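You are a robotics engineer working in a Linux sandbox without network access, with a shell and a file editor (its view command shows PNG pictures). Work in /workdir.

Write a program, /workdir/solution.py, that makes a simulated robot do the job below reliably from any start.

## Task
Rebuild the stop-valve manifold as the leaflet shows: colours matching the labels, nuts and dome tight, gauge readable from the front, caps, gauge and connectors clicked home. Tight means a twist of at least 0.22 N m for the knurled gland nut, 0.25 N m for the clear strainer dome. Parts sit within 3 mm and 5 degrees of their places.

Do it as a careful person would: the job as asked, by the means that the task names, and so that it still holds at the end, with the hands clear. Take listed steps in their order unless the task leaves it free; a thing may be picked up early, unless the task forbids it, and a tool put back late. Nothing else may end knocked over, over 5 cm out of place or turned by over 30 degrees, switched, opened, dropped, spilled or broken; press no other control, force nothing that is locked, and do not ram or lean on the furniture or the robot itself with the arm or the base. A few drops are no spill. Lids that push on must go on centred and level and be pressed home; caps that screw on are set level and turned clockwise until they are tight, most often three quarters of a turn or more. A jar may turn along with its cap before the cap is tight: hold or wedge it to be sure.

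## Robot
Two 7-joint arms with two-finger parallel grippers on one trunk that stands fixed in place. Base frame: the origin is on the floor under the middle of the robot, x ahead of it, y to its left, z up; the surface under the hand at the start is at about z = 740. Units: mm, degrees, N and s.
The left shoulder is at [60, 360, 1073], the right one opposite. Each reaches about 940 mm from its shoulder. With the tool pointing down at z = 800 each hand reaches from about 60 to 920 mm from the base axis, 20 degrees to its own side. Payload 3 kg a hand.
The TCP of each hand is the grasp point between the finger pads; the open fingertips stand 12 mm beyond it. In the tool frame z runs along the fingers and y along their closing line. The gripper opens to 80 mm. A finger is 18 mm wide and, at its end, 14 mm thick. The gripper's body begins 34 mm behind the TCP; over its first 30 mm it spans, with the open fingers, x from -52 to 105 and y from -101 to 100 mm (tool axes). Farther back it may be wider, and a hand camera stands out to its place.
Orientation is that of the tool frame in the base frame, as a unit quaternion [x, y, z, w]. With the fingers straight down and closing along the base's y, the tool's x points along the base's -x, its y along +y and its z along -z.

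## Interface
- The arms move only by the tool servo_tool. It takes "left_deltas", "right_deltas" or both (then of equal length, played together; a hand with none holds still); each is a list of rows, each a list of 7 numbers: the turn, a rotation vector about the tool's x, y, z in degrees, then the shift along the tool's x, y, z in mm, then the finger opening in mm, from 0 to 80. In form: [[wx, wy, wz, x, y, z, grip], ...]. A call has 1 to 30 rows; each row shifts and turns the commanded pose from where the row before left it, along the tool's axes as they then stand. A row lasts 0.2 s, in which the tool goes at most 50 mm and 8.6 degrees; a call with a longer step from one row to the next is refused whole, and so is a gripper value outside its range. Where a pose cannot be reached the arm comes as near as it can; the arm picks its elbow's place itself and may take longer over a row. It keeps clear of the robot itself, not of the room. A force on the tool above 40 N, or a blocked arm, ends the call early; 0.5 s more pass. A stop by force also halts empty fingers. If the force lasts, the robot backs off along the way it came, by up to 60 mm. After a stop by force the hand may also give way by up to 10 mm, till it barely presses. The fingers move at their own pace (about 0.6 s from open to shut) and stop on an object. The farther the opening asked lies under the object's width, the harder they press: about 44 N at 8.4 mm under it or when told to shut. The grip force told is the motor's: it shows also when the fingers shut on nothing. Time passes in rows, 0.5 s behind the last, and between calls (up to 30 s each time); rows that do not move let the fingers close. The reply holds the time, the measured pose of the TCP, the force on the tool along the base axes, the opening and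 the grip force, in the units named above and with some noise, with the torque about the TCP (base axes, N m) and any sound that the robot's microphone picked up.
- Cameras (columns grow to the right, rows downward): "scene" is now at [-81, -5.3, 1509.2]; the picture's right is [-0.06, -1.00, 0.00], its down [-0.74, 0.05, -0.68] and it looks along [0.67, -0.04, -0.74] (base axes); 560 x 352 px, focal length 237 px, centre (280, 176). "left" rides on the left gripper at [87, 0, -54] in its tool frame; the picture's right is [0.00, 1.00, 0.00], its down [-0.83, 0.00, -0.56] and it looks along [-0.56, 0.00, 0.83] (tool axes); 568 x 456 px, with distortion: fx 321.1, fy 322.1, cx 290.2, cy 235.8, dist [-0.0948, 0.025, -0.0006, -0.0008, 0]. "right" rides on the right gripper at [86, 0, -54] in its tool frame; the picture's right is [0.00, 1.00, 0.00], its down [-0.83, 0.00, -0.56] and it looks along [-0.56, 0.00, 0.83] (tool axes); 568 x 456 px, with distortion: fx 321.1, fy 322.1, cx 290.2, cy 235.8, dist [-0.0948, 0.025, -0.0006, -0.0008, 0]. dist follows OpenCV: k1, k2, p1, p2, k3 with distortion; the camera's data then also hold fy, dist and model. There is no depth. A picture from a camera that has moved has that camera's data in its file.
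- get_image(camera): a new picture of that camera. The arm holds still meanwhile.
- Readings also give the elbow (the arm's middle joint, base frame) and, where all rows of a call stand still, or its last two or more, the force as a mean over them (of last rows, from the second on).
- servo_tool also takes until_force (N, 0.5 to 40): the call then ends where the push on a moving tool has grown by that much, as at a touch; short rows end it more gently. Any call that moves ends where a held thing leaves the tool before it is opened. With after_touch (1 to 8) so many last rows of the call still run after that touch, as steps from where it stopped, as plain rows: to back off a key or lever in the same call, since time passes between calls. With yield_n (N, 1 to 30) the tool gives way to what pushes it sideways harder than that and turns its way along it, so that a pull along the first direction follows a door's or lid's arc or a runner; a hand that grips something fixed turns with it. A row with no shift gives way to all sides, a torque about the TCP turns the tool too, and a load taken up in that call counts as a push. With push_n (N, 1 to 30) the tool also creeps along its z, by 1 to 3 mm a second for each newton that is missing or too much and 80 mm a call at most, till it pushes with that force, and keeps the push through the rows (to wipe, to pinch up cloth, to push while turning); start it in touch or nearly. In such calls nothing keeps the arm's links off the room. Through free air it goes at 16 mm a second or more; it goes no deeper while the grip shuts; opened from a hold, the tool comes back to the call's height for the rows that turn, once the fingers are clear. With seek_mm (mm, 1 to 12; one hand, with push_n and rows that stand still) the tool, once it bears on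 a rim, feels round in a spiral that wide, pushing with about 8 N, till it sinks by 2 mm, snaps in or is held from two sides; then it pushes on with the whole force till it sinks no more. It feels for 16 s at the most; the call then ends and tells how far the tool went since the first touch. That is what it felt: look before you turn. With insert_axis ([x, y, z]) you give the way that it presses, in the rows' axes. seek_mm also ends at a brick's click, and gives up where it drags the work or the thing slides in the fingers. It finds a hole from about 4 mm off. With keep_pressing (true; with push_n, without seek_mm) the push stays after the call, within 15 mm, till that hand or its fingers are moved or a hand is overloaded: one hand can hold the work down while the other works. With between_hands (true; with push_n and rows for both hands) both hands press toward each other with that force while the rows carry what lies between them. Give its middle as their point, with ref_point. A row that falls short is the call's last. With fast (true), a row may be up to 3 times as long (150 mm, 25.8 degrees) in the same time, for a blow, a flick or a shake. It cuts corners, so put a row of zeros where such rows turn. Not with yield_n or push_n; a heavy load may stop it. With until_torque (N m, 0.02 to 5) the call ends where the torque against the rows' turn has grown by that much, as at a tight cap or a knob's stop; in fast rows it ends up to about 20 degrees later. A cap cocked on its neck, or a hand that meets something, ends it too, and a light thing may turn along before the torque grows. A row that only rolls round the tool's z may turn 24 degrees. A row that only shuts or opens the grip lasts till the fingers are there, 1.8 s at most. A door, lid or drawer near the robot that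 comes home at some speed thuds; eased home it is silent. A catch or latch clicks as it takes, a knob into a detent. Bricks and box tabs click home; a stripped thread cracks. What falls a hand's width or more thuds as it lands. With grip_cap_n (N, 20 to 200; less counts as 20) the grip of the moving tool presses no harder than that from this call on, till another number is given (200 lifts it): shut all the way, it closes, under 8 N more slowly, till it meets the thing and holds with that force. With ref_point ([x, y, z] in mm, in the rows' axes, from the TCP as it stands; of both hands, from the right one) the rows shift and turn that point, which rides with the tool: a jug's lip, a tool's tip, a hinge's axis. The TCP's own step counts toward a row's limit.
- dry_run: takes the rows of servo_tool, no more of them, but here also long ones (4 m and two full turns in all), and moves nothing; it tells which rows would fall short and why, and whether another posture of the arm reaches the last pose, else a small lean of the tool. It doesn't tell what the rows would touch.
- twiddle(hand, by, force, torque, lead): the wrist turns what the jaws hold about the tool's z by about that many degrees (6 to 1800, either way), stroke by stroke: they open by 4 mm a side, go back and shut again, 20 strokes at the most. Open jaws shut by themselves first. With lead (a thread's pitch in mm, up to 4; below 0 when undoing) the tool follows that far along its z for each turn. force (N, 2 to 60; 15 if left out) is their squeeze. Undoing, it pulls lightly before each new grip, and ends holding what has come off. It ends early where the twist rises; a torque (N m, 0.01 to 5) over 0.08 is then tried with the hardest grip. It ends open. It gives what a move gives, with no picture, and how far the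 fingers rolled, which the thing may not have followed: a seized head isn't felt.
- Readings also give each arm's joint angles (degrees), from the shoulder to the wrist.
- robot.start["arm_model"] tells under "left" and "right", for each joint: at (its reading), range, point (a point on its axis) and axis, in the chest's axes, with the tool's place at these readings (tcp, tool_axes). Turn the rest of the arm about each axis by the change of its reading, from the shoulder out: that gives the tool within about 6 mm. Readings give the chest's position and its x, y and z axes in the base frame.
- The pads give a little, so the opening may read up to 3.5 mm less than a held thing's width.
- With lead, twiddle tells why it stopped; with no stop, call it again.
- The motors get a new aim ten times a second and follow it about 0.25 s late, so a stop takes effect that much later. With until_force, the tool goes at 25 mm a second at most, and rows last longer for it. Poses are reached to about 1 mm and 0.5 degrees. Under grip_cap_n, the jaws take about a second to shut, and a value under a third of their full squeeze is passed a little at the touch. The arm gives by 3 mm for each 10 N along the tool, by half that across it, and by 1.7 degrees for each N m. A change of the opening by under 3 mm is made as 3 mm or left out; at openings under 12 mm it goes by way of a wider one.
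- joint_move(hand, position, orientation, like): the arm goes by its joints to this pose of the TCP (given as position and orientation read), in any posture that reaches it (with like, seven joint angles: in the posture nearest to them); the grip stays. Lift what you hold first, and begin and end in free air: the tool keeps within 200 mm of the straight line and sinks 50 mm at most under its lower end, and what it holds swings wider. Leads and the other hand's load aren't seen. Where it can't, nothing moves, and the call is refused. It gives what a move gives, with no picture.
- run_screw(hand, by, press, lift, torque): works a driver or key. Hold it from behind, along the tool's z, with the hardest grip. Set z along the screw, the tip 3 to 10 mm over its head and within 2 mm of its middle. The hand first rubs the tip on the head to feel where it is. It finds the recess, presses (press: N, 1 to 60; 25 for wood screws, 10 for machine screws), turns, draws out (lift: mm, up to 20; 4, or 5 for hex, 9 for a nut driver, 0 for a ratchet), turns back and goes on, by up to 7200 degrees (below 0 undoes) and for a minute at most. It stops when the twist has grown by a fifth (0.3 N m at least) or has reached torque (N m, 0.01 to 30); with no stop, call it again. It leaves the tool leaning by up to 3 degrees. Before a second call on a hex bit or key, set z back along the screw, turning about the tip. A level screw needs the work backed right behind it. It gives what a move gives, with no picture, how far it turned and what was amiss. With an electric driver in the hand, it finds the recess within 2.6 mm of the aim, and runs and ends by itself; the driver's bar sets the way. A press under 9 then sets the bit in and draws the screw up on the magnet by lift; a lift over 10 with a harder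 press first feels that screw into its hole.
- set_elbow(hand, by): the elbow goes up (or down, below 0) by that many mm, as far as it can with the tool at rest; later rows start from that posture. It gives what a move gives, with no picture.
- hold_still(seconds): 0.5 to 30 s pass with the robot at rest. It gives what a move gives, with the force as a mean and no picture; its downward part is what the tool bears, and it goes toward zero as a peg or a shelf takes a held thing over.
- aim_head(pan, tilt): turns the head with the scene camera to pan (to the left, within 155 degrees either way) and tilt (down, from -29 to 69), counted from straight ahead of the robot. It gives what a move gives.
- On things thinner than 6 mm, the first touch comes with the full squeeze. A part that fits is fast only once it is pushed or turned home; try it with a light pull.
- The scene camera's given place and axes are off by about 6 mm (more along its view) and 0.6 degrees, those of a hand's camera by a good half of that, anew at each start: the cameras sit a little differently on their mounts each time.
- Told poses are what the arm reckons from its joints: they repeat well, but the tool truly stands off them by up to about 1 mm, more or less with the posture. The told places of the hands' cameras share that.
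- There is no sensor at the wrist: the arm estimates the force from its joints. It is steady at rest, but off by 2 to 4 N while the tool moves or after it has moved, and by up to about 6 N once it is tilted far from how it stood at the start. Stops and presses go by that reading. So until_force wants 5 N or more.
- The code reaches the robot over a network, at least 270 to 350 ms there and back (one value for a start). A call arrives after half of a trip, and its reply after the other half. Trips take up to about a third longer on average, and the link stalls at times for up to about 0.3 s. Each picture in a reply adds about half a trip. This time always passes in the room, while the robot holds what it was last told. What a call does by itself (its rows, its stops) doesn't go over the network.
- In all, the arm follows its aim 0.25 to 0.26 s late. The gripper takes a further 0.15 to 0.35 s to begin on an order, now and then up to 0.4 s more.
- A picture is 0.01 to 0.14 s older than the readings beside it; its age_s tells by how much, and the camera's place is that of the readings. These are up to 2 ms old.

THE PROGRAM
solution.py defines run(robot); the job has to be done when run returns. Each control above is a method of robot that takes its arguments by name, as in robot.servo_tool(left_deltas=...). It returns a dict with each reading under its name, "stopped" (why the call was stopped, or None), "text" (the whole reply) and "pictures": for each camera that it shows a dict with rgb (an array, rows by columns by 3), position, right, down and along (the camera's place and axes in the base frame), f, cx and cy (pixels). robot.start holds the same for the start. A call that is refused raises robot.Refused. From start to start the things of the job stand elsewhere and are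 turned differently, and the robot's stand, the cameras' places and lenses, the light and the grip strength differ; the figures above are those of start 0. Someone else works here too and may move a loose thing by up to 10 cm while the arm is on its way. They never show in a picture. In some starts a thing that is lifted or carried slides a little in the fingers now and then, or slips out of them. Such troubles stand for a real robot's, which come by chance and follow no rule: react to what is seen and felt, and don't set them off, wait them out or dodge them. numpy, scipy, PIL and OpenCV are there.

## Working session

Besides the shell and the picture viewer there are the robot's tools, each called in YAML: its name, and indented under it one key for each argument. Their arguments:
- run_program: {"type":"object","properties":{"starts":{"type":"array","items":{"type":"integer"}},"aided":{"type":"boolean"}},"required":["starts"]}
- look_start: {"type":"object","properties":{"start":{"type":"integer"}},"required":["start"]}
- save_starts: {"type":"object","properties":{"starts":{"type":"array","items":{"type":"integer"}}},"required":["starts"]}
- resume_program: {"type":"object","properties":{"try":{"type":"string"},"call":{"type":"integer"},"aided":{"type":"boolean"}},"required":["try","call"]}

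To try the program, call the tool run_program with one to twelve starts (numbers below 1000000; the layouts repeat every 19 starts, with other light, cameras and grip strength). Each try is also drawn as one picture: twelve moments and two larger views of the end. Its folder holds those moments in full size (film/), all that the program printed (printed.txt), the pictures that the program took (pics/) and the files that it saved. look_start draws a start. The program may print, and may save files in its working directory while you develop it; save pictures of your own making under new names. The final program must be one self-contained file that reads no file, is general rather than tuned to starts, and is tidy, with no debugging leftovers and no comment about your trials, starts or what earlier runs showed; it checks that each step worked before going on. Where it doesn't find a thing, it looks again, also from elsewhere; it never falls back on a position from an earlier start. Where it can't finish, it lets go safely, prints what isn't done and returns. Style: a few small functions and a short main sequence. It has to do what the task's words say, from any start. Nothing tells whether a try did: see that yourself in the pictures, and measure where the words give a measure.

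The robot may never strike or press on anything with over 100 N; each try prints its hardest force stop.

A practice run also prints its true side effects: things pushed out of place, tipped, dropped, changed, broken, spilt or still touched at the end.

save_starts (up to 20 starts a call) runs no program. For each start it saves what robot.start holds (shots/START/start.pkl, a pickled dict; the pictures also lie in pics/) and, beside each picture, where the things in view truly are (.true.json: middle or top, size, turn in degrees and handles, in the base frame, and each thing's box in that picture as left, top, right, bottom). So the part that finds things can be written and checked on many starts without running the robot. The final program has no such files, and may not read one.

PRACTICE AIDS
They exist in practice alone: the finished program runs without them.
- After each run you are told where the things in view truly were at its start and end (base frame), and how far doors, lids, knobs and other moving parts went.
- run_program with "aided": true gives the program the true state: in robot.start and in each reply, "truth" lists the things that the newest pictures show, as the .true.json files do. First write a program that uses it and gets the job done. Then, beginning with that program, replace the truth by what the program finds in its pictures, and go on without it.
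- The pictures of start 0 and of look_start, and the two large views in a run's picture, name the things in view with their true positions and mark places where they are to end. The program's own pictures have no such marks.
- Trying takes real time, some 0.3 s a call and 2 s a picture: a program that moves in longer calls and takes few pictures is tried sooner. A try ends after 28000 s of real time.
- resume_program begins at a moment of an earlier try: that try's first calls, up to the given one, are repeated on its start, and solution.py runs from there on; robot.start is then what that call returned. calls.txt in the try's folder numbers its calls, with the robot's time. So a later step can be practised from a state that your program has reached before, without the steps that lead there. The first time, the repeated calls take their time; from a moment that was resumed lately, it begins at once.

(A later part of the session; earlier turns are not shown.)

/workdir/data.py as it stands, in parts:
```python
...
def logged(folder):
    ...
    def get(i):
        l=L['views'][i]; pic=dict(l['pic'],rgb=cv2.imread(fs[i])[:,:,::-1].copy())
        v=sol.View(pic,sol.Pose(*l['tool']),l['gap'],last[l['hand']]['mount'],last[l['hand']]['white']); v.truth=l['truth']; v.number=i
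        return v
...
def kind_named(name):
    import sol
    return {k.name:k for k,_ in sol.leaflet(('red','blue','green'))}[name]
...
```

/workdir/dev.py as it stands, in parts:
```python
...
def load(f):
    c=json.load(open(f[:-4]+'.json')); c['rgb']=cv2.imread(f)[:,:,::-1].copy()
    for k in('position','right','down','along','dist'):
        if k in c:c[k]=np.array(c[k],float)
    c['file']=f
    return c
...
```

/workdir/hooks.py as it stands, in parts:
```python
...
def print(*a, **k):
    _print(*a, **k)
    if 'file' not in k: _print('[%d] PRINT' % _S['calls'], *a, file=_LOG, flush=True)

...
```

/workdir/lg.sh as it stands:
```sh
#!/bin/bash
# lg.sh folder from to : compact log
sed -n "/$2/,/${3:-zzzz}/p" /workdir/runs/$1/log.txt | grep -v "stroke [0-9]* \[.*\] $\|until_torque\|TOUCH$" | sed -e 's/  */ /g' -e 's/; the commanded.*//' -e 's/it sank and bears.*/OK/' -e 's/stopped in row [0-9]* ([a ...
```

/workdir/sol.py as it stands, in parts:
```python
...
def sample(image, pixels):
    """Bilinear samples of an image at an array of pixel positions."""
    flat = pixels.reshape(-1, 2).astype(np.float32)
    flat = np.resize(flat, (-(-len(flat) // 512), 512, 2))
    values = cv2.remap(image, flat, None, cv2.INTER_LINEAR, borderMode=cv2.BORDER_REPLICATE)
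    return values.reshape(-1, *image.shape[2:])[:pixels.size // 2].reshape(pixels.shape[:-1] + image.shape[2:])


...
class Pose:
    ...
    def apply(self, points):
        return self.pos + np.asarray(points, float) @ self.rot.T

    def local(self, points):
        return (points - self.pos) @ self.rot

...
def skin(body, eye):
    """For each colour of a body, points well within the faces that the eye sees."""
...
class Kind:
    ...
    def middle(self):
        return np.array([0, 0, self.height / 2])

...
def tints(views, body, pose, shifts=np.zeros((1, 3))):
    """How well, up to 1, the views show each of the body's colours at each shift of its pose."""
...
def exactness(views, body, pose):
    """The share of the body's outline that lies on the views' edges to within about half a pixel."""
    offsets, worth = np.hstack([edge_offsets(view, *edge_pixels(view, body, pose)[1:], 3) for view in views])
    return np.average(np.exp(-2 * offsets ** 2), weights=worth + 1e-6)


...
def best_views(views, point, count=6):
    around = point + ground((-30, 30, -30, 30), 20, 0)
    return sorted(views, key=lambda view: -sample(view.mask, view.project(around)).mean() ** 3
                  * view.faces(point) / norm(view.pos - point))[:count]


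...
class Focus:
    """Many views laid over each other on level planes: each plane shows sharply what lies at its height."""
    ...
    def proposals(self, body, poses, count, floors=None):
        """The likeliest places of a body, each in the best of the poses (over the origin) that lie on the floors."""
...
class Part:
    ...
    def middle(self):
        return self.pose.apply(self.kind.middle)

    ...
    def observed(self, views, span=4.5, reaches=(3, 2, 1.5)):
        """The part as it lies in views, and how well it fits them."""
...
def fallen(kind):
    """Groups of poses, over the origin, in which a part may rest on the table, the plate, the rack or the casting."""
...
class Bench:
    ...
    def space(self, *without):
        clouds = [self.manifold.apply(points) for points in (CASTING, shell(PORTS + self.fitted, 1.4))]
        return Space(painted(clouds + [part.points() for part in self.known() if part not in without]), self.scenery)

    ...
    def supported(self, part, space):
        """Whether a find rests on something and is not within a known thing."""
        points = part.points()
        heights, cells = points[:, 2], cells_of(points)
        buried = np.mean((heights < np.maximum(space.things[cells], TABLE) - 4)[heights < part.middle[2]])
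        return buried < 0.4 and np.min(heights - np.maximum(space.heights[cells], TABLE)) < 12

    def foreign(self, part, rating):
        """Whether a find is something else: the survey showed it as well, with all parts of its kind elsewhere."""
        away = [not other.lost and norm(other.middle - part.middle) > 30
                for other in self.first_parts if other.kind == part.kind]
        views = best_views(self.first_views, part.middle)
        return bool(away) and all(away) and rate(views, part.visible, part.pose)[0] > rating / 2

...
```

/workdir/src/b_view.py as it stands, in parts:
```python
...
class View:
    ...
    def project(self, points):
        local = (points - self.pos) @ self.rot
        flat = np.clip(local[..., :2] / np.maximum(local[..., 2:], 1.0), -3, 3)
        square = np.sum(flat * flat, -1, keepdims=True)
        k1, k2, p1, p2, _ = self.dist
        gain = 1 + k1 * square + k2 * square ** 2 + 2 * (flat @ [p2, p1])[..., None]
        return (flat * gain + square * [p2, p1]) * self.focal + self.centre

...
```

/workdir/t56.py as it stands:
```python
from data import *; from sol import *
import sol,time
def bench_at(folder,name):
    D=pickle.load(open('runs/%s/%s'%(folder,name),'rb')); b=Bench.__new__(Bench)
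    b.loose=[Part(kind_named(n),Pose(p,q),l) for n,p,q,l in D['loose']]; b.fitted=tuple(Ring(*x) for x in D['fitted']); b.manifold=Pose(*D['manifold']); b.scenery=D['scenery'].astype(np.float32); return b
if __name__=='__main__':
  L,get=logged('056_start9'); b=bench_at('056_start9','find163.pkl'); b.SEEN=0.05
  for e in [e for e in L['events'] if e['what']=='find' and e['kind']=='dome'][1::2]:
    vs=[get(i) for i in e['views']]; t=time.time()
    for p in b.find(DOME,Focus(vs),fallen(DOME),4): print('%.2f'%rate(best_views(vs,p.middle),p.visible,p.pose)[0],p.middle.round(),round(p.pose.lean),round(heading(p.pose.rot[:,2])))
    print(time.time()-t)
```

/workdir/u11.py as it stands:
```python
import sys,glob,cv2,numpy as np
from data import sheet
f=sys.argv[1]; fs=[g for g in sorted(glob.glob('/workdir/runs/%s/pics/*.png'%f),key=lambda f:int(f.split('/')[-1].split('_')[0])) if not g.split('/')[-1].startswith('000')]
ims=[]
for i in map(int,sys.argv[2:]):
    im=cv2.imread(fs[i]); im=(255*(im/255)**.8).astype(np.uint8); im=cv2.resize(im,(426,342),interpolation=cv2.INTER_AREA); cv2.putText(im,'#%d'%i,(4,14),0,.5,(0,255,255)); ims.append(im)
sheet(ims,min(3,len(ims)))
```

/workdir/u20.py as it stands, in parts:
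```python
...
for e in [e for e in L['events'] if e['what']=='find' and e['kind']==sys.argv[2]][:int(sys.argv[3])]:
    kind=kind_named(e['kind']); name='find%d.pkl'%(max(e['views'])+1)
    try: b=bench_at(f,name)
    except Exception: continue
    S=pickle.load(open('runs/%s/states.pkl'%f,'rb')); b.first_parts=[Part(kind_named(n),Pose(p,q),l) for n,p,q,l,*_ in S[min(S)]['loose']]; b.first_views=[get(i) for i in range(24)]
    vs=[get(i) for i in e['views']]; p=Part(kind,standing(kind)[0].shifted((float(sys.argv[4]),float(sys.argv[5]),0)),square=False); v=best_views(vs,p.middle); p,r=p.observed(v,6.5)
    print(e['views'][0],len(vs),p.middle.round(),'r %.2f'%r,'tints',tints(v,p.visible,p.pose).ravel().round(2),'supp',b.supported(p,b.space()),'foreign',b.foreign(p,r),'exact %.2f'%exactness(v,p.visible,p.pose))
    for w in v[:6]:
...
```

```bash
cd /workdir; echo ---402;  W=150 ./lg.sh 078_start402 "LET GO dome" "PLAN connector" | grep -v "untwist\|truth \[\]\|SEARCH\|inhand\|port \[\|sink" | head -100
```

```text
---402
[503] PRINT LET GO dome [823.8 184. 887.5 -30. -5.9 1.9]
[504] PRINT dome: it slipped out of the fingers
[519] cands 0.45 [739. 197. 766.] L95; 0.45 [739. 197. 766.] L95; 0.45 [739. 197. 766.] L95; 0.44 [739. 197. 766.] L95; 0.33 [741. 197. 767.] L81;
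[519] FOUND [738.9 197.3 765.7] lean 95 err [ 0.9 -0.7 0.7] #123
[519] truth [([738.0, 198.0, 765.0], 94)]
[519] PLAN dome (0, 130) [765. 193.3 768.1] lean 95 right yaw 171 tilt -55 h 40 c27 STAGE t=1097 cpu 6s J3 [38, -2]
[523] seen #124 [764.5 192.3 767.3] lean 93 spin 3 rate 0.18 last 0.18 err [ 0.3 -1.8 0.9]
[525] seen #125 [764.5 192.5 767.4] lean 93 spin 5 rate 0.25 last 0.32 err [ 0.4 -1.5 0.9]
[528] seen #126 [764.6 192.5 767.5] lean 94 spin 8 rate 0.19 last 0.06 err [-0.5 -8.5 0.8]
[529] held [17.6 -0.5 39.7] [-38.5 0.7] gap 45.9 J [40, 86, 17, 34, -86, 49, -80]
[535] SET DOWN [490.5 111.1 766.5] lean 0 lost False [496.2 100.9 838.5 120.2 38.3 0.1]
[535] PLAN dome (0, 130) [490.5 111.1 740. ] lean 0 left yaw -30 tilt 0 h 40 c1 t=1161 cpu 1s J3 [14, 60]
[540] seen #127 [491.1 113.7 740. ] lean 0 spin 119 rate 0.32 last 0.32 err [-0.9 -0.3 -0.5]
[542] seen #128 [491.1 113.6 740. ] lean 0 spin 119 rate 0.33 last 0.33 err [-0.9 -0.4 -0.5]
[544] seen #129 [491.1 113.5 740. ] lean 0 spin 119 rate 0.36 last 0.37 err [-0.9 -0.5 -0.5]
[545] held [ 0.2 0. 42.7] [ 0. -0.] gap 46.5 J [-8, 30, 32, 134, -40, 25, 28]
[549] {} [492.4 114.3 886.4] F [ 0.6 -2.7 0.1] gap 56.4 heard: thud
[549] PRINT LET GO dome [492.4 114.4 886.4 -30.1 3.6 0.6]
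[550] PRINT dome: it slipped out of the fingers
[563] cands 0.36 [583. 42. 767.] L169; 0.26 [584. 42. 766.] L3; 0.18 [589. 34. 773.] L99; 0.17 [583. 34. 767.] L84; 0.17 [564. 42. 766.] L92;
[563] FOUND [583.3 41.6 767.1] lean 169 err [ 0.3 -2.4 -3.9] #134
[563] truth [([583.0, 44.0, 771.0], 167)]
[563] PLAN dome (0, 130) [578.7 43.9 793.1] lean 169 right yaw 153 tilt 20 h 40 c52 STAGE t=1228 cpu 2s J3 [36, 1]
[568] seen #135 [573. 44.1 793. ] lean 168 spin -180 rate 0.41 last 0.41 err [-4.3 -0.2 -3.9]
[570] seen #136 [572.8 43.9 793. ] lean 168 spin 180 rate 0.32 last 0.19 err [-4.7 -0.3 -3.9]
[572] seen #137 [573.3 43.1 793.1] lean 169 spin 180 rate 0.24 last 0.13 err [-4.8 -0.7 -3.9]
[573] PRINT dome: the fingers missed it
[588] cands 0.41 [581. 44. 767.] L174; 0.31 [582. 44. 766.] L5; 0.17 [563. 43. 766.] L90; 0.16 [579. 43. 766.] L92; 0.15 [581. 42. 766.] L90;
[588] FOUND [580.8 44.2 767.1] lean 174 err [-2.2 -0.8 -3.9] #142
[588] truth [([583.0, 45.0, 771.0], 167)]
[588] PLAN dome (0, 130) [578. 44.2 793.4] lean 174 left yaw -1 tilt 40 h 29 c53 STAGE t=1311 cpu 1s J3 [50, 2]
[593] seen #143 [582.8 46.5 793.4] lean 174 spin 180 rate 0.24 last 0.24 
[595] seen #144 [580.6 45.1 793.5] lean 175 spin 179 rate 0.15 last 0.11 
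[597] seen #145 [582.4 45.8 793.4] lean 173 spin 180 rate 0.07 last 0.00 err [ 2.6 -0.2 -3.9]
[598] PRINT dome: the fingers missed it
[614] cands 0.39 [581. 48. 767.] L173; 0.29 [582. 48. 766.] L0; 0.17 [579. 48. 766.] L87; 0.16 [579. 47. 767.] L84; 0.14 [ 574. -128. 767.] L84;
[614] FOUND [580.8 47.9 767.1] lean 173 err [-2.2 -0.1 -3.9] #150
[614] truth [([583.0, 48.0, 771.0], 167)]
[614] PLAN dome (0, 130) [577.7 47.6 793.4] lean 173 right yaw 6 tilt 40 h 40 c51 STAGE t=1385 cpu 1s J3 [56, 2]
[618] seen #151 [582.2 47.6 793.5] lean 177 spin 180 rate 0.23 last 0.23 
[620] seen #152 [583. 46.7 793.5] lean 177 spin 180 rate 0.16 last 0.13 
[622] seen #153 [583.1 46.6 793.5] lean 176 spin 179 rate 0.11 last 0.05 err [ 0.8 0.1 -4. ]
[623] held [-11.9 -1.8 -14.3] [37.4 2.5] gap 46.5 J [-100, -56, 140, 117, -2, -10, 58]
[629] SET DOWN [489.6 110.5 768.1] lean 90 lost True [485.2 116.7 823.7 120. -52.4 0.1]
[645] cands 0.44 [488. 122. 766.] L94; 0.31 [487. 123. 767.] L85; 0.24 [489. 123. 767.] L84; 0.18 [490. 118. 766.] L5; 0.16 [497. 123. 767.] L81;
[645] FOUND [488.4 122.5 765.8] lean 94 err [-0.6 0.5 0.8] #158
[645] truth [([489.0, 122.0, 765.0], 94)]
[645] PLAN dome (0, 130) [475.6 145.6 767.7] lean 94 left yaw -61 tilt -55 h 40 c15 STAGE t=1493 cpu 12s J3 [46, 1]
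[650] seen #159 [475.5 146. 767.4] lean 93 spin 129 rate 0.33 last 0.33 err [-0.6 0.9 0.9]
[652] seen #160 [475.5 146. 767.6] lean 94 spin 130 rate 0.35 last 0.33 err [-0.6 0.9 0.8]
[654] seen #161 [475.7 146. 767.8] lean 95 spin 131 rate 0.38 last 0.43 err [-0.5 0.8 0.7]
[655] held [25. 0.4 34. ] [-39.6 -0.5] gap 45.9 J [23, 53, 18, 90, -31, 95, -6]
[661] SET DOWN [490.3 30.5 766.5] lean 0 lost False [ 490.9 32.8 837.2 -120.1 39.5 -0. ]
[661] PLAN dome (0, 130) [490.3 30.5 740. ] lean 0 right yaw 45 tilt 0 h 40 c1 t=1556 cpu 1s J3 [61, 1]
[666] seen #162 [489.1 28.8 740. ] lean 0 spin -121 rate 0.32 last 0.32 err [-0.9 -1.2 -0.5]
[668] seen #163 [489.1 28.6 740. ] lean 0 spin -121 rate 0.33 last 0.34 err [-0.9 -1.4 -0.5]
[670] seen #164 [489. 28.6 740. ] lean 0 spin -121 rate 0.35 last 0.33 err [-1. -1.4 -0.5]
[671] held [ 0.6 0. 42.6] [-0.2 0. ] gap 46.2 J [15, 37, 26, 118, -30, 31, 18]
[675] {} [489.3 29.5 894.6] F [ 0.2 -0.2 -0.5] gap 56.4 heard: thud
[675] PRINT LET GO dome [489.4 29.5 894.7 45.2 -2.7 11.9]
[676] PRINT dome: it slipped out of the fingers
[689] cands 0.48 [525. -26. 766.] L94; 0.48 [525. -26. 766.] L94; 0.35 [524. -25. 767.] L84; 0.35 [524. -25. 767.] L85; 0.16 [521. -20. 766.] L4;
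[689] FOUND [524.8 -26. 765.8] lean 94 err [-1.2 1. 0.8] #169
[689] truth [([526.0, -27.0, 765.0], 94)]
[689] PLAN dome (0, 130) [510.7 -3.6 767.8] lean 94 right yaw 122 tilt 35 h 40 c19 STAGE t=1624 cpu 12s J3 [49, -9]
[693] seen #170 [511.8 -6. 767. ] lean 92 spin 129 rate 0.49 last 0.49 err [ 0.3 -1.2 1. ]
[695] seen #171 [511.7 -6.1 766.7] lean 92 spin 135 rate 0.47 last 0.37 err [ 0.3 -1.2 1. ]
[697] seen #172 [511.7 -6. 767.2] lean 93 spin 134 rate 0.43 last 0.15 err [ 0.2 -1.2 0.9]
[698] held [-31.1 0. 27.6] [56.4 -0.1] gap 46.2 J [33, 38, -7, 113, 56, 50, -140]
[704] SET DOWN [409.9 -29.2 766.5] lean 0 lost False [414.6 -26.7 838.6 30. -56.3 -0. ]
[704] PLAN dome (0, 130) [409.9 -29.2 740. ] lean 0 left yaw -60 tilt 0 h 40 c1 t=1694 cpu 1s J3 [28, -31]
[708] seen #173 [409.1 -28.8 740. ] lean 0 spin -150 rate 0.33 last 0.33 err [-0.9 0.2 -0.5]
[710] seen #174 [409.4 -28.8 740. ] lean 0 spin -150 rate 0.35 last 0.36 err [-0.6 0.2 -0.5]
[712] seen #175 [409.4 -28.8 740. ] lean 0 spin -150 rate 0.38 last 0.40 err [-0.6 0.2 -0.5]
[713] held [-0.1 0. 43.1] [0.3 0. ] gap 46.5 J [-82, -40, 135, 127, 53, 35, -47]
[746] stroke 136 [700. 69.5 838.9] STOP
[751] stroke 0 [700.2 67.6 839.9] STOP
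[753] PLAN gauge (0, 63) [ 846.6 -219.7 745.3] lean 0 right yaw 45 tilt 10 h 36 c6 t=1796 cpu 1s J3 [112, -53]
[757] seen #178 [ 848.2 -218.9 745.3] lean 0 spin 0 rate 0.49 last 0.49 
[759] seen #179 [ 847.1 -219.5 747.3] lean 0 spin 0 rate 0.55 last 0.50 
[761] seen #180 [ 847.3 -219.2 746.9] lean 0 spin 0 rate 0.55 last 0.45 
[762] held [ 5.4 0. 39.2] [-9.7 0. ] gap 39.0 J [162, -78, -128, 56, -53, 58, -19]
[768] {} [ 845.5 -221.2 911.3] F [-0.2 0.1 0.2] gap 49.2 heard: thud
[768] PRINT LET GO gauge [ 845.6 -221.5 911.2 44.9 1.2 0.5]
[769] PRINT gauge: it slipped out of the fingers
[786] cands 0.23 [719. -54. 766.] L102; 0.16 [ 705. -401. 761.] L88; 0.14 [850. -85. 760.] L63; 0.12 [ 894. -185. 765.] L89; 0.12 [ 672. -194. 810.] L
[786] FOUND [719.2 -53.9 766. ] lean 102 #185
[786] PLAN gauge (0, 63) [698.5 -53.7 770.3] lean 102 right yaw -1 tilt -15 h 36 c55 STAGE t=1864 cpu 1s J3 [43, 46]
[791] seen #186 [694.3 -59.3 766.7] lean 95 spin -176 rate 0.09 last 0.09 
[793] seen #187 [696.1 -52.9 773.4] lean 103 spin 180 rate 0.01 last 0.00 
[795] seen #188 [698.7 -53.2 771.7] lean 103 spin -180 rate 0.00 last 0.00 
[796] PRINT gauge: the fingers missed it
[810] INSPECT #193 gauge rise -3.0 rate 0.04 [False, False] dial 122.0
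[810] cands 0.18 [ 859. -173. 754.] L63; 0.12 [ 662. -153. 765.] L5; 0.12 [669. -83. 772.] L3; 0.12 [ 858. -123. 753.] L60; 0.11 [ 842. -116. 759.] L1
[866] cands 0.41 [646. 429. 756.] L28; 0.36 [647. 432. 757.] L41; 0.25 [ 891. -185. 760.] L6; 0.24 [655. 424. 757.] L60; 0.22 [624. -56. 779.] L88;
[876] cands 0.17 [ 879. -186. 782.] L169; 0.16 [855. -90. 763.] L52; 0.14 [854. -39. 766.] L65; 0.13 [ 925. -239. 780.] L66; 0.12 [ 879. -186. 769.] L
[876] FOUND [ 890.5 -184.9 760.3] lean 6 err [ 9.5 0.1 -19.7] #220
[876] truth [([881.0, -185.0, 780.0], 134)]
[876] PLAN gauge (0, 63) [ 892.2 -183.5 739.2] lean 6 right yaw -0 tilt 30 h 42 c18 STAGE t=2066 cpu 2s J3 [54, 56]
[882] seen #221 [ 890.3 -182.9 739.4] lean 9 spin 55 rate 0.27 last 0.28 err [ 7.2 -0.4 -19.7]
```

```bash
cd /workdir; echo ---403;  W=150 ./lg.sh 078_start403 "LET GO gauge" "PLAN connector" | grep -v "untwist\|truth \[\]\|SEARCH\|inhand\|port \[\|sink\|none is\|PLAN none" | head -36;  echo; W=150 ./lg.sh 078_start403 "PLAN connector" "zzz" | grep -B6 -A8 "PRINT connector" | grep -v "inhand\|port \[\|sink" | head -20; echo ---404;  W=150 ./lg.sh 078_start404 "LET GO dome" "PLAN gauge" | grep  "PLAN\|PRINT\|truth\|FOUND" | head -40
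```

```text
---403
[1001] PRINT LET GO gauge [ 753.4 -214.7 926.9 -45.4 -5.7 8.5]
[1002] PRINT gauge: it slipped out of the fingers
[1017] cands 0.61 [ 808. -215. 759.] L180; 0.29 [ 807. -215. 753.] L6; 0.18 [ 855. -188. 778.] L3; 0.16 [ 860. -183. 767.] L5; 0.15 [ 908. -176. 812.]
[1017] FOUND [ 807.7 -215.4 759.3] lean 180 #323
[1017] PLAN connector (0, 63) [ 751.7 -148.4 747. ] lean 0 right yaw 150 tilt 0 h 41 c20 STAGE t=2120 cpu 5s J3 [40, 63]

[1531] SEARCH connector [450. -90.2 752.4]
[1545] cands 0.72 [ 592. -126. 789.] L3; 0.71 [592. -61. 788.] L0; 0.33 [ 592. -127. 782.] L176; 0.29 [592. -61. 782.] L175; 0.18 [ 609. -107. 760.] L
[1601] cands 0.60 [593. -61. 788.] L0; 0.60 [ 592. -127. 789.] L4; 0.29 [590. -61. 779.] L153; 0.28 [ 589. -127. 781.] L153; 0.22 [ 867. -248. 776.] L
[1601] NOT FOUND [450. -90.2 752.4] lean 90 err [-142. -28.2 -36.6] #550
[1601] truth [([592.0, -62.0, 789.0], 1), ([592.0, -127.0, 789.0], 3)]
[1601] PLAN none 0
[1601] PRINT connector: none is seen where a hand can take it
[1601] SEARCH connector [450. -90.2 752.4]
[1615] cands 0.71 [592. -62. 788.] L0; 0.70 [ 592. -127. 788.] L3; 0.35 [447. -91. 751.] L90; 0.32 [ 593. -127. 781.] L180; 0.29 [592. -62. 781.] L175
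[1615] FOUND [447.3 -91.3 751.2] lean 90 err [-144.7 -29.3 -37.8] #555
[1615] truth [([592.0, -62.0, 789.0], 1), ([592.0, -127.0, 789.0], 3)]
[1615] PLAN connector (-58, -132) [ 435.2 -112.4 751.1] lean 90 left yaw -120 tilt 30 h 41 c18 STAGE t=3486 cpu 9s J3 [19, 85]
[1620] seen #556 [ 436.2 -111.8 750.3] lean 88 spin 63 rate 0.33 last 0.33 err [-143.7 -28.6 -37.7]
[1622] seen #557 [ 436.8 -110.8 751. ] lean 87 spin 61 rate 0.36 last 0.34 err [-143.1 -27.7 -36.6]
[1624] seen #558 [ 437.6 -109.9 752.2] lean 87 spin 62 rate 0.23 last 0.05 err [-142.4 -26.7 -35.6]
---404
[541] PRINT LET GO dome [829.4 181.7 910. -44.7 -2.5 3.9]
[542] PRINT dome: it slipped out of the fingers
[625] FOUND [582.3 141.9 765.7] lean 95 #162
[625] truth []
[625] PLAN dome (0, 130) [560.3 156.5 768. ] lean 95 right yaw 66 tilt -5 ENDWISE h 26 c44 STAGE t=1347 cpu 4s J3 [55, 54]
[634] PRINT dome: the fingers missed it
[652] FOUND [579.6 140.9 765.7] lean 95 err [-1.4 0.9 0.7] #170
[652] truth [([581.0, 140.0, 765.0], 94)]
[652] PLAN dome (0, 130) [556.3 153.3 768. ] lean 95 left yaw -108 tilt 5 ENDWISE h 26 c44 STAGE t=1438 cpu 5s J3 [54, 54]
[660] PRINT dome: the fingers missed it
[673] FOUND [576.2 140.9 765.7] lean 95 err [-1.8 0.9 0.7] #178
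[673] truth [([578.0, 140.0, 765.0], 94)]
[673] PLAN dome (0, 130) [551.7 150.6 767.9] lean 95 left yaw -202 tilt 35 BANK h 29 c31 STAGE t=1496 cpu 6s J3 [24, 54]
[689] PLAN dome (0, 130) [449.9 129.9 740. ] lean 0 left yaw -30 tilt 0 h 40 c1 t=1556 cpu 1s J3 [29, 54]
[701] PRINT LET GO dome [464.5 127.4 918. -30.2 6.4 -0.9]
[702] PRINT dome: it slipped out of the fingers
[713] FOUND [587.1 72.4 775. ] lean 180 err [ 0.1 -0.6 0. ] #189
[713] truth [([587.0, 73.0, 775.0], 180)]
[713] PLAN dome (0, 130) [587.1 72.4 801.5] lean 180 right yaw 15 tilt 40 h 40 c50 STAGE t=1603 cpu 12s J3 [38, 54]
[722] PRINT dome: the fingers missed it
[741] FOUND [586.6 71.7 775. ] lean 180 err [-0.4 -0.3 0. ] #197
[741] truth [([587.0, 72.0, 775.0], 180)]
[741] PLAN dome (0, 130) [586.6 71.7 801.5] lean 180 left yaw 0 tilt 40 h 40 c52 STAGE t=1705 cpu 12s J3 [23, 49]
[751] PRINT dome: the fingers missed it
[766] FOUND [586.7 71.3 775. ] lean 180 err [-0.3 0.3 0. ] #205
[766] truth [([587.0, 71.0, 775.0], 180)]
[766] PLAN dome (0, 130) [586.7 71.3 801.5] lean 180 right yaw 150 tilt -60 h 40 c53 STAGE t=1782 cpu 15s J3 [42, 49]
[797] FOUND [452.7 113.3 765.8] lean 94 err [ 0.7 -0.7 0.8] #213
[797] truth [([452.0, 114.0, 765.0], 94)]
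[797] PLAN dome (0, 130) [465.9 90.4 767.6] lean 94 right yaw 120 tilt -55 h 40 c16 STAGE t=1898 cpu 14s J3 [32, 44]
[812] PLAN dome (0, 130) [450.7 109.7 740. ] lean 0 right yaw 105 tilt 0 h 40 c1 t=1966 cpu 1s J3 [25, 138]
[826] PRINT LET GO dome [449.5 110.5 925.3 105.2 10. 7.8]
[827] PRINT dome: it slipped out of the fingers
[842] FOUND [463.1 145.8 766.2] lean 4 err [-1.9 -0.2 -0.8] #224
[842] truth [([465.0, 146.0, 767.0], 0)]
[842] PLAN dome (0, 130) [461.5 145.2 739.8] lean 4 right yaw 15 tilt 0 h 40 c2 t=2044 cpu 1s J3 [30, 42]
[891] PLAN gauge (0, 63) [ 732.5 -190.7 745.8] lean 0 right yaw -45 tilt -10 h 36 c6 t=2165 cpu 1s J3 [25, 128]
```

```bash
cd /workdir; W=150 ./lg.sh 078_start403 "LET GO gauge" "zzz" | grep -v "untwist\|truth \[\]\|SEARCH\|inhand\|port \[\|sink\|none is\|PLAN none" | sed -n 5,44p; echo; W=150 ./lg.sh 078_start404 "LET GO dome" "PLAN gauge" | sed -n '/^\[625\] PLAN/,/^\[634\]/p;/^\[713\] PLAN/,/^\[722\]/p'; python3 u11.py 078_start404 $(W=150 ./lg.sh 078_start404 "LET GO dome" "PLAN gauge" | sed -n '/^\[625\] PLAN/,/^\[634\]/p;/^\[713\] PLAN/,/^\[722\]/p' | grep -o "seen #[0-9]*" | tr -d 'sen# ' | tr '\n' ' ')
```

```text
[1017] PLAN connector (0, 63) [ 751.7 -148.4 747. ] lean 0 right yaw 150 tilt 0 h 41 c20 STAGE t=2120 cpu 5s J3 [40, 63]
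[1023] seen #324 [ 751.7 -148.3 747. ] lean 0 spin 0 rate 0.56 last 0.56 err [ 0.7 -49.3 0.4]
[1025] seen #325 [ 751.7 -148.3 746.9] lean 0 spin 0 rate 0.60 last 0.54 err [ 0.7 -49.3 0.3]
[1027] seen #326 [ 751.9 -148.5 747.3] lean 0 spin 0 rate 0.58 last 0.46 err [ 0.9 -49.5 0.7]
[1028] held [-0.3 0. 43.2] [0.2 0. ] gap 10.9 J [4, 54, 17, 81, -18, 48, -123]
[1031] {} [ 449.6 -130. 838.1] F [-1. 2.2 -0.4] gap 0.0 heard: thud | : the held thing left the tool
[1031] PRINT gauge: it slipped out of the fingers
[1042] cands 0.44 [485. -99. 753.] L91; 0.19 [ 562. -225. 762.] L5; 0.17 [ 575. -221. 753.] L109; 0.14 [560. -2. 768.] L6; 0.13 [ 561. -101. 757.] L84
[1042] FOUND [485.2 -98.8 752.5] lean 91 err [-265.8 0.2 -18.5] #331
[1042] truth [([750.0, -49.0, 771.0], 0), ([751.0, -99.0, 771.0], 0)]
[1042] PLAN gauge (0, 63) [ 807.7 -215.4 780.5] lean 180 right yaw 15 tilt 20 h 36 c60 STAGE t=2195 cpu 4s J3 [40, 2]
[1046] seen #332 [ 808.6 -215.1 780.5] lean 180 spin 180 rate 0.59 last 0.59 
[1048] seen #333 [ 807.4 -215.3 782.2] lean 180 spin 180 rate 0.54 last 0.41 
[1050] seen #334 [ 807.4 -215.3 782.3] lean 180 spin 180 rate 0.44 last 0.15 
[1051] held [ -9.3 0. -23.6] [20.1 -0. ] gap 38.9 J [22, 58, -12, 85, 28, 20, -23]
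[1058] SET DOWN [429.3 70.9 763.7] lean 102 lost True [431.6 67. 818.1 120.6 -58. -0.3]
[1075] cands 0.23 [420. 84. 753.] L59; 0.23 [602. -65. 769.] L164; 0.22 [602. -67. 766.] L95; 0.20 [599. -56. 779.] L180; 0.17 [570. -87. 781.] L87;
[1131] cands 0.26 [ 867. -190. 770.] L26; 0.18 [ 599. -100. 756.] L40; 0.18 [ 598. -168. 756.] L46; 0.18 [ 597. -123. 758.] L51; 0.18 [ 591. -126. 781
[1131] NOT FOUND [429.3 70.9 763.7] lean 102 #363
[1145] cands 0.22 [602. -66. 767.] L97; 0.22 [420. 84. 753.] L58; 0.18 [595. -69. 756.] L52; 0.17 [596. -54. 781.] L176; 0.16 [604. -69. 764.] L171;
[1200] cands 0.35 [669. 2. 762.] L80; 0.26 [ 868. -191. 770.] L27; 0.22 [ 866. -238. 771.] L20; 0.20 [ 598. -154. 757.] L45; 0.20 [ 599. -101. 757.] L
[1200] NOT FOUND [429.3 70.9 763.7] lean 102 #392
[1211] cands 0.23 [420. 84. 754.] L60; 0.20 [601. -66. 767.] L96; 0.17 [596. -68. 769.] L166; 0.16 [593. -74. 760.] L63; 0.15 [573. -52. 761.] L94;
[1267] cands 0.33 [669. 3. 764.] L80; 0.27 [ 868. -191. 770.] L26; 0.20 [ 598. -101. 757.] L43; 0.19 [603. -49. 755.] L56; 0.19 [593. -60. 779.] L158;
[1267] NOT FOUND [429.3 70.9 763.7] lean 102 #421
[1281] cands 0.23 [602. -65. 770.] L165; 0.22 [420. 84. 754.] L58; 0.18 [604. -68. 764.] L93; 0.16 [598. -55. 780.] L180; 0.15 [592. -54. 775.] L64;
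[1336] cands 0.27 [ 869. -191. 770.] L28; 0.20 [ 866. -236. 772.] L19; 0.20 [ 599. -101. 757.] L44; 0.19 [594. -60. 778.] L159; 0.18 [ 597. -168. 757.
[1336] NOT FOUND [429.3 70.9 763.7] lean 102 #450
[1347] cands 0.22 [420. 83. 754.] L60; 0.21 [603. -67. 766.] L95; 0.20 [584. -73. 766.] L60; 0.18 [595. -68. 770.] L165; 0.17 [599. -56. 778.] L180;
[1402] cands 0.26 [ 867. -191. 769.] L26; 0.19 [ 874. -238. 764.] L27; 0.18 [593. -59. 779.] L158; 0.18 [ 590. -127. 781.] L158; 0.18 [ 599. -101. 756
[1402] NOT FOUND [429.3 70.9 763.7] lean 102 #479
[1416] cands 0.23 [420. 83. 754.] L59; 0.22 [602. -64. 769.] L166; 0.21 [603. -63. 771.] L180; 0.19 [602. -67. 766.] L95; 0.16 [592. -55. 776.] L66;
[1471] cands 0.25 [ 868. -191. 770.] L27; 0.19 [ 590. -126. 782.] L158; 0.19 [593. -60. 779.] L156; 0.18 [ 598. -101. 756.] L46; 0.17 [ 599. -117. 758
[1471] NOT FOUND [429.3 70.9 763.7] lean 102 #508
[1471] PRINT Not done: gauge
[1471] PLAN connector (-58, 0) [750.6 -48.1 746.1] lean 0 right yaw 60 tilt 0 h 41 c3 t=3128 cpu 11s J3 [57, 39]
[1475] seen #509 [749.7 -48.2 746.1] lean 0 spin 0 rate 0.61 last 0.61 err [-0.3 0.8 -0.5]
[1477] seen #510 [749.7 -48.5 746.1] lean 0 spin 0 rate 0.62 last 0.56 err [-0.3 0.5 -0.5]
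[1479] seen #511 [749.5 -49. 747. ] lean 0 spin 0 rate 0.59 last 0.43 err [-0.5 0. 0.4]
[1480] held [ 0.6 0. 43.8] [0. 0.] gap 10.6 J [-130, -68, 139, 66, 44, 61, -53]

[625] PLAN dome (0, 130) [560.3 156.5 768. ] lean 95 right yaw 66 tilt -5 ENDWISE h 26 c44 STAGE t=1347 cpu 4s J3 [55, 54]
[629] seen #163 [560.3 155.3 767.5] lean 94 spin 143 rate 0.27 last 0.27 err [-1.4 0. 0.8]
[631] seen #164 [561.2 156.1 767.3] lean 93 spin 140 rate 0.30 last 0.31 err [-0.9 0.2 0.9]
[633] seen #165 [560.6 156.1 767.7] lean 94 spin 140 rate 0.34 last 0.42 err [-1.5 0.3 0.8]
[634] PRINT dome: the fingers missed it
[713] PLAN dome (0, 130) [587.1 72.4 801.5] lean 180 right yaw 15 tilt 40 h 40 c50 STAGE t=1603 cpu 12s J3 [38, 54]
[717] seen #190 [588.3 73.6 801.5] lean 176 spin 179 rate 0.42 last 0.42 err [3.1 0.8 0. ]
[719] seen #191 [588.1 73.9 801.5] lean 176 spin 179 rate 0.30 last 0.18 err [3.1 1.1 0. ]
[721] seen #192 [588. 73.9 801.5] lean 176 spin 178 rate 0.22 last 0.03 err [3. 0.9 0. ]
[722] PRINT dome: the fingers missed it
```

View /workdir/pics/m1.png

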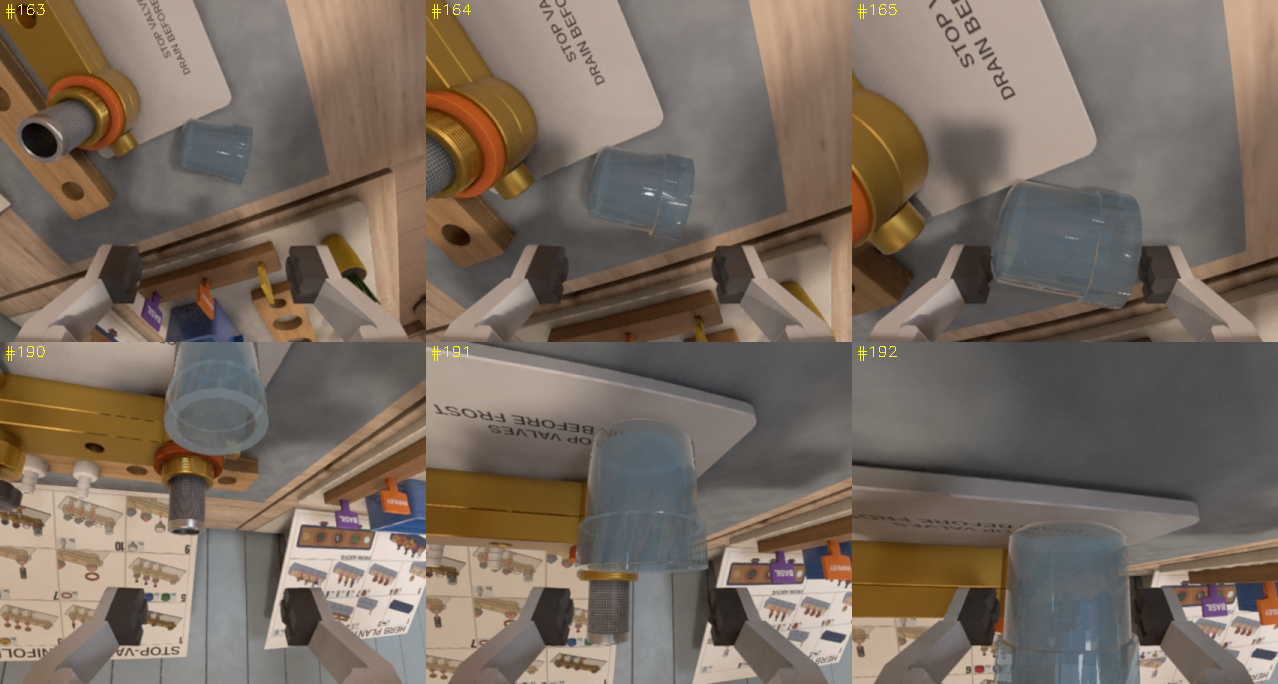

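```bash
cd /workdir; cat > u22.py <<'E'
"""u22 folder kind nth x y : the candidates near a point in a logged search, with the reasons"""
from t56 import *
import sys
f=sys.argv[1]; L,get=logged(f); at=np.array(sys.argv[4:6],float)
for e in [[e for e in L['events'] if e['what']=='find' and e['kind']==sys.argv[2]][int(n)] for n in sys.argv[3].split(',')]:
    kind=kind_named(e['kind']); b=bench_at(f,'find%d.pkl'%(max(e['views'])+1))
    S=pickle.load(open('runs/%s/states.pkl'%f,'rb')); b.first_parts=[Part(kind_named(n),Pose(p,q),l) for n,p,q,l,*_ in S[min(S)]['loose']]; b.first_views=[get(i) for i in range(24)]
    vs=[get(i) for i in e['views']]; F=Focus(vs,np.repeat(at,2)+(-60,60,-60,60)); print(e['views'][0],len(vs))
    for poses in fallen(kind):
        for pose in F.proposals(Part(kind,poses[0]).visible,poses,1):
            p=Part(kind,pose,square=False); v=best_views(vs,p.middle); p,r=p.observed(v,20.5,(5,3,2,1.5))
            if r>0.12:
                print('  ',p.middle.round(),'L%.0f r %.2f'%(p.pose.lean,r),'tints',tints(v,p.visible,p.pose).ravel().round(2),'supp',b.supported(p,b.space()),'foreign',b.foreign(p,r),'exact %.2f'%exactness(v,p.visible,p.pose))
                for w in v[:3]: print('      ',w.number,' '.join('%s %s'%(c,np.median(sample(w.shades,w.project(p.pose.apply(s))),0).astype(float).round(2)) for c,s in skin(p.visible,p.pose.local(w.pos)).items()))
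E
python3 u22.py 078_start403 gauge 2,4 420 84; grep -n "def logged" -A12 data.py | cut -c1-220; python3 u11.py 078_start403 335 336 337 338
```

```text
340 24
   [421.  73. 751.] L8 r 0.14 tints [0.3  0.24] supp True foreign False exact 0.30
       344 steel [ 0.14 -0.14 -0.4 ] white [ 0.11 -0.1  -0.4 ]
       343 steel [ 0.13 -0.11 -0.35] white [ 0.09 -0.07 -0.31]
       345 steel [ 0.12 -0.1  -0.56] white [ 0.1  -0.09 -0.47]
   [420.  84. 754.] L60 r 0.23 tints [0.34 0.42 0.06] supp True foreign False exact 0.48
       344 brass [ 0.16 -0.41 -0.61] steel [ 0.09 -0.06 -0.39] white [ 0.14 -0.14 -0.37]
       343 brass [ 0.16 -0.49 -0.42] steel [ 0.08 -0.06 -0.41] white [ 0.12 -0.15 -0.24]
       345 brass [ 0.23 -0.53 -0.66] steel [ 0.08 -0.06 -0.48] white [ 0.12 -0.12 -0.51]
369 24
   [421.  72. 751.] L8 r 0.14 tints [0.3  0.23] supp True foreign False exact 0.30
       373 steel [ 0.12 -0.09 -0.59] white [ 0.11 -0.1  -0.56]
       372 steel [ 0.12 -0.1  -0.39] white [ 0.1  -0.08 -0.37]
       374 steel [ 0.14 -0.14 -0.42] white [ 0.11 -0.11 -0.34]
   [420.  84. 753.] L61 r 0.24 tints [0.34 0.42 0.06] supp True foreign False exact 0.49
       373 brass [ 0.17 -0.4  -0.62] steel [ 0.07 -0.06 -0.5 ] white [ 0.14 -0.13 -0.57]
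       372 brass [ 0.17 -0.49 -0.45] steel [ 0.08 -0.06 -0.43] white [ 0.13 -0.15 -0.28]
       374 brass [ 0.25 -0.53 -0.54] steel [ 0.08 -0.07 -0.36] white [ 0.12 -0.13 -0.35]
47:def logged(folder):
48-    import sol
49-    L=pickle.load(open('/workdir/runs/'+folder+'/views.pkl','rb'))
50-    fs=[f for f in sorted(glob.glob('/workdir/runs/'+folder+'/pics/*.png'),key=lambda f:int(f.split('/')[-1].split('_')[0])) if not f.split('/')[-1].startswith('000')]
51-    assert len(fs)==len(L['views']),(len(fs),len(L['views']))
52-    last={l['hand']:l for l in L['views']}
53-    def get(i):
54-        l=L['views'][i]; pic=dict(l['pic'],rgb=cv2.imread(fs[i])[:,:,::-1].copy())
55-        v=sol.View(pic,sol.Pose(*l['tool']),l['gap'],last[l['hand']]['mount'],last[l['hand']]['white']); v.truth=l['truth']; v.number=i
56-        return v
57-    return L,get
58-def kind_named(name):
59-    import sol
```

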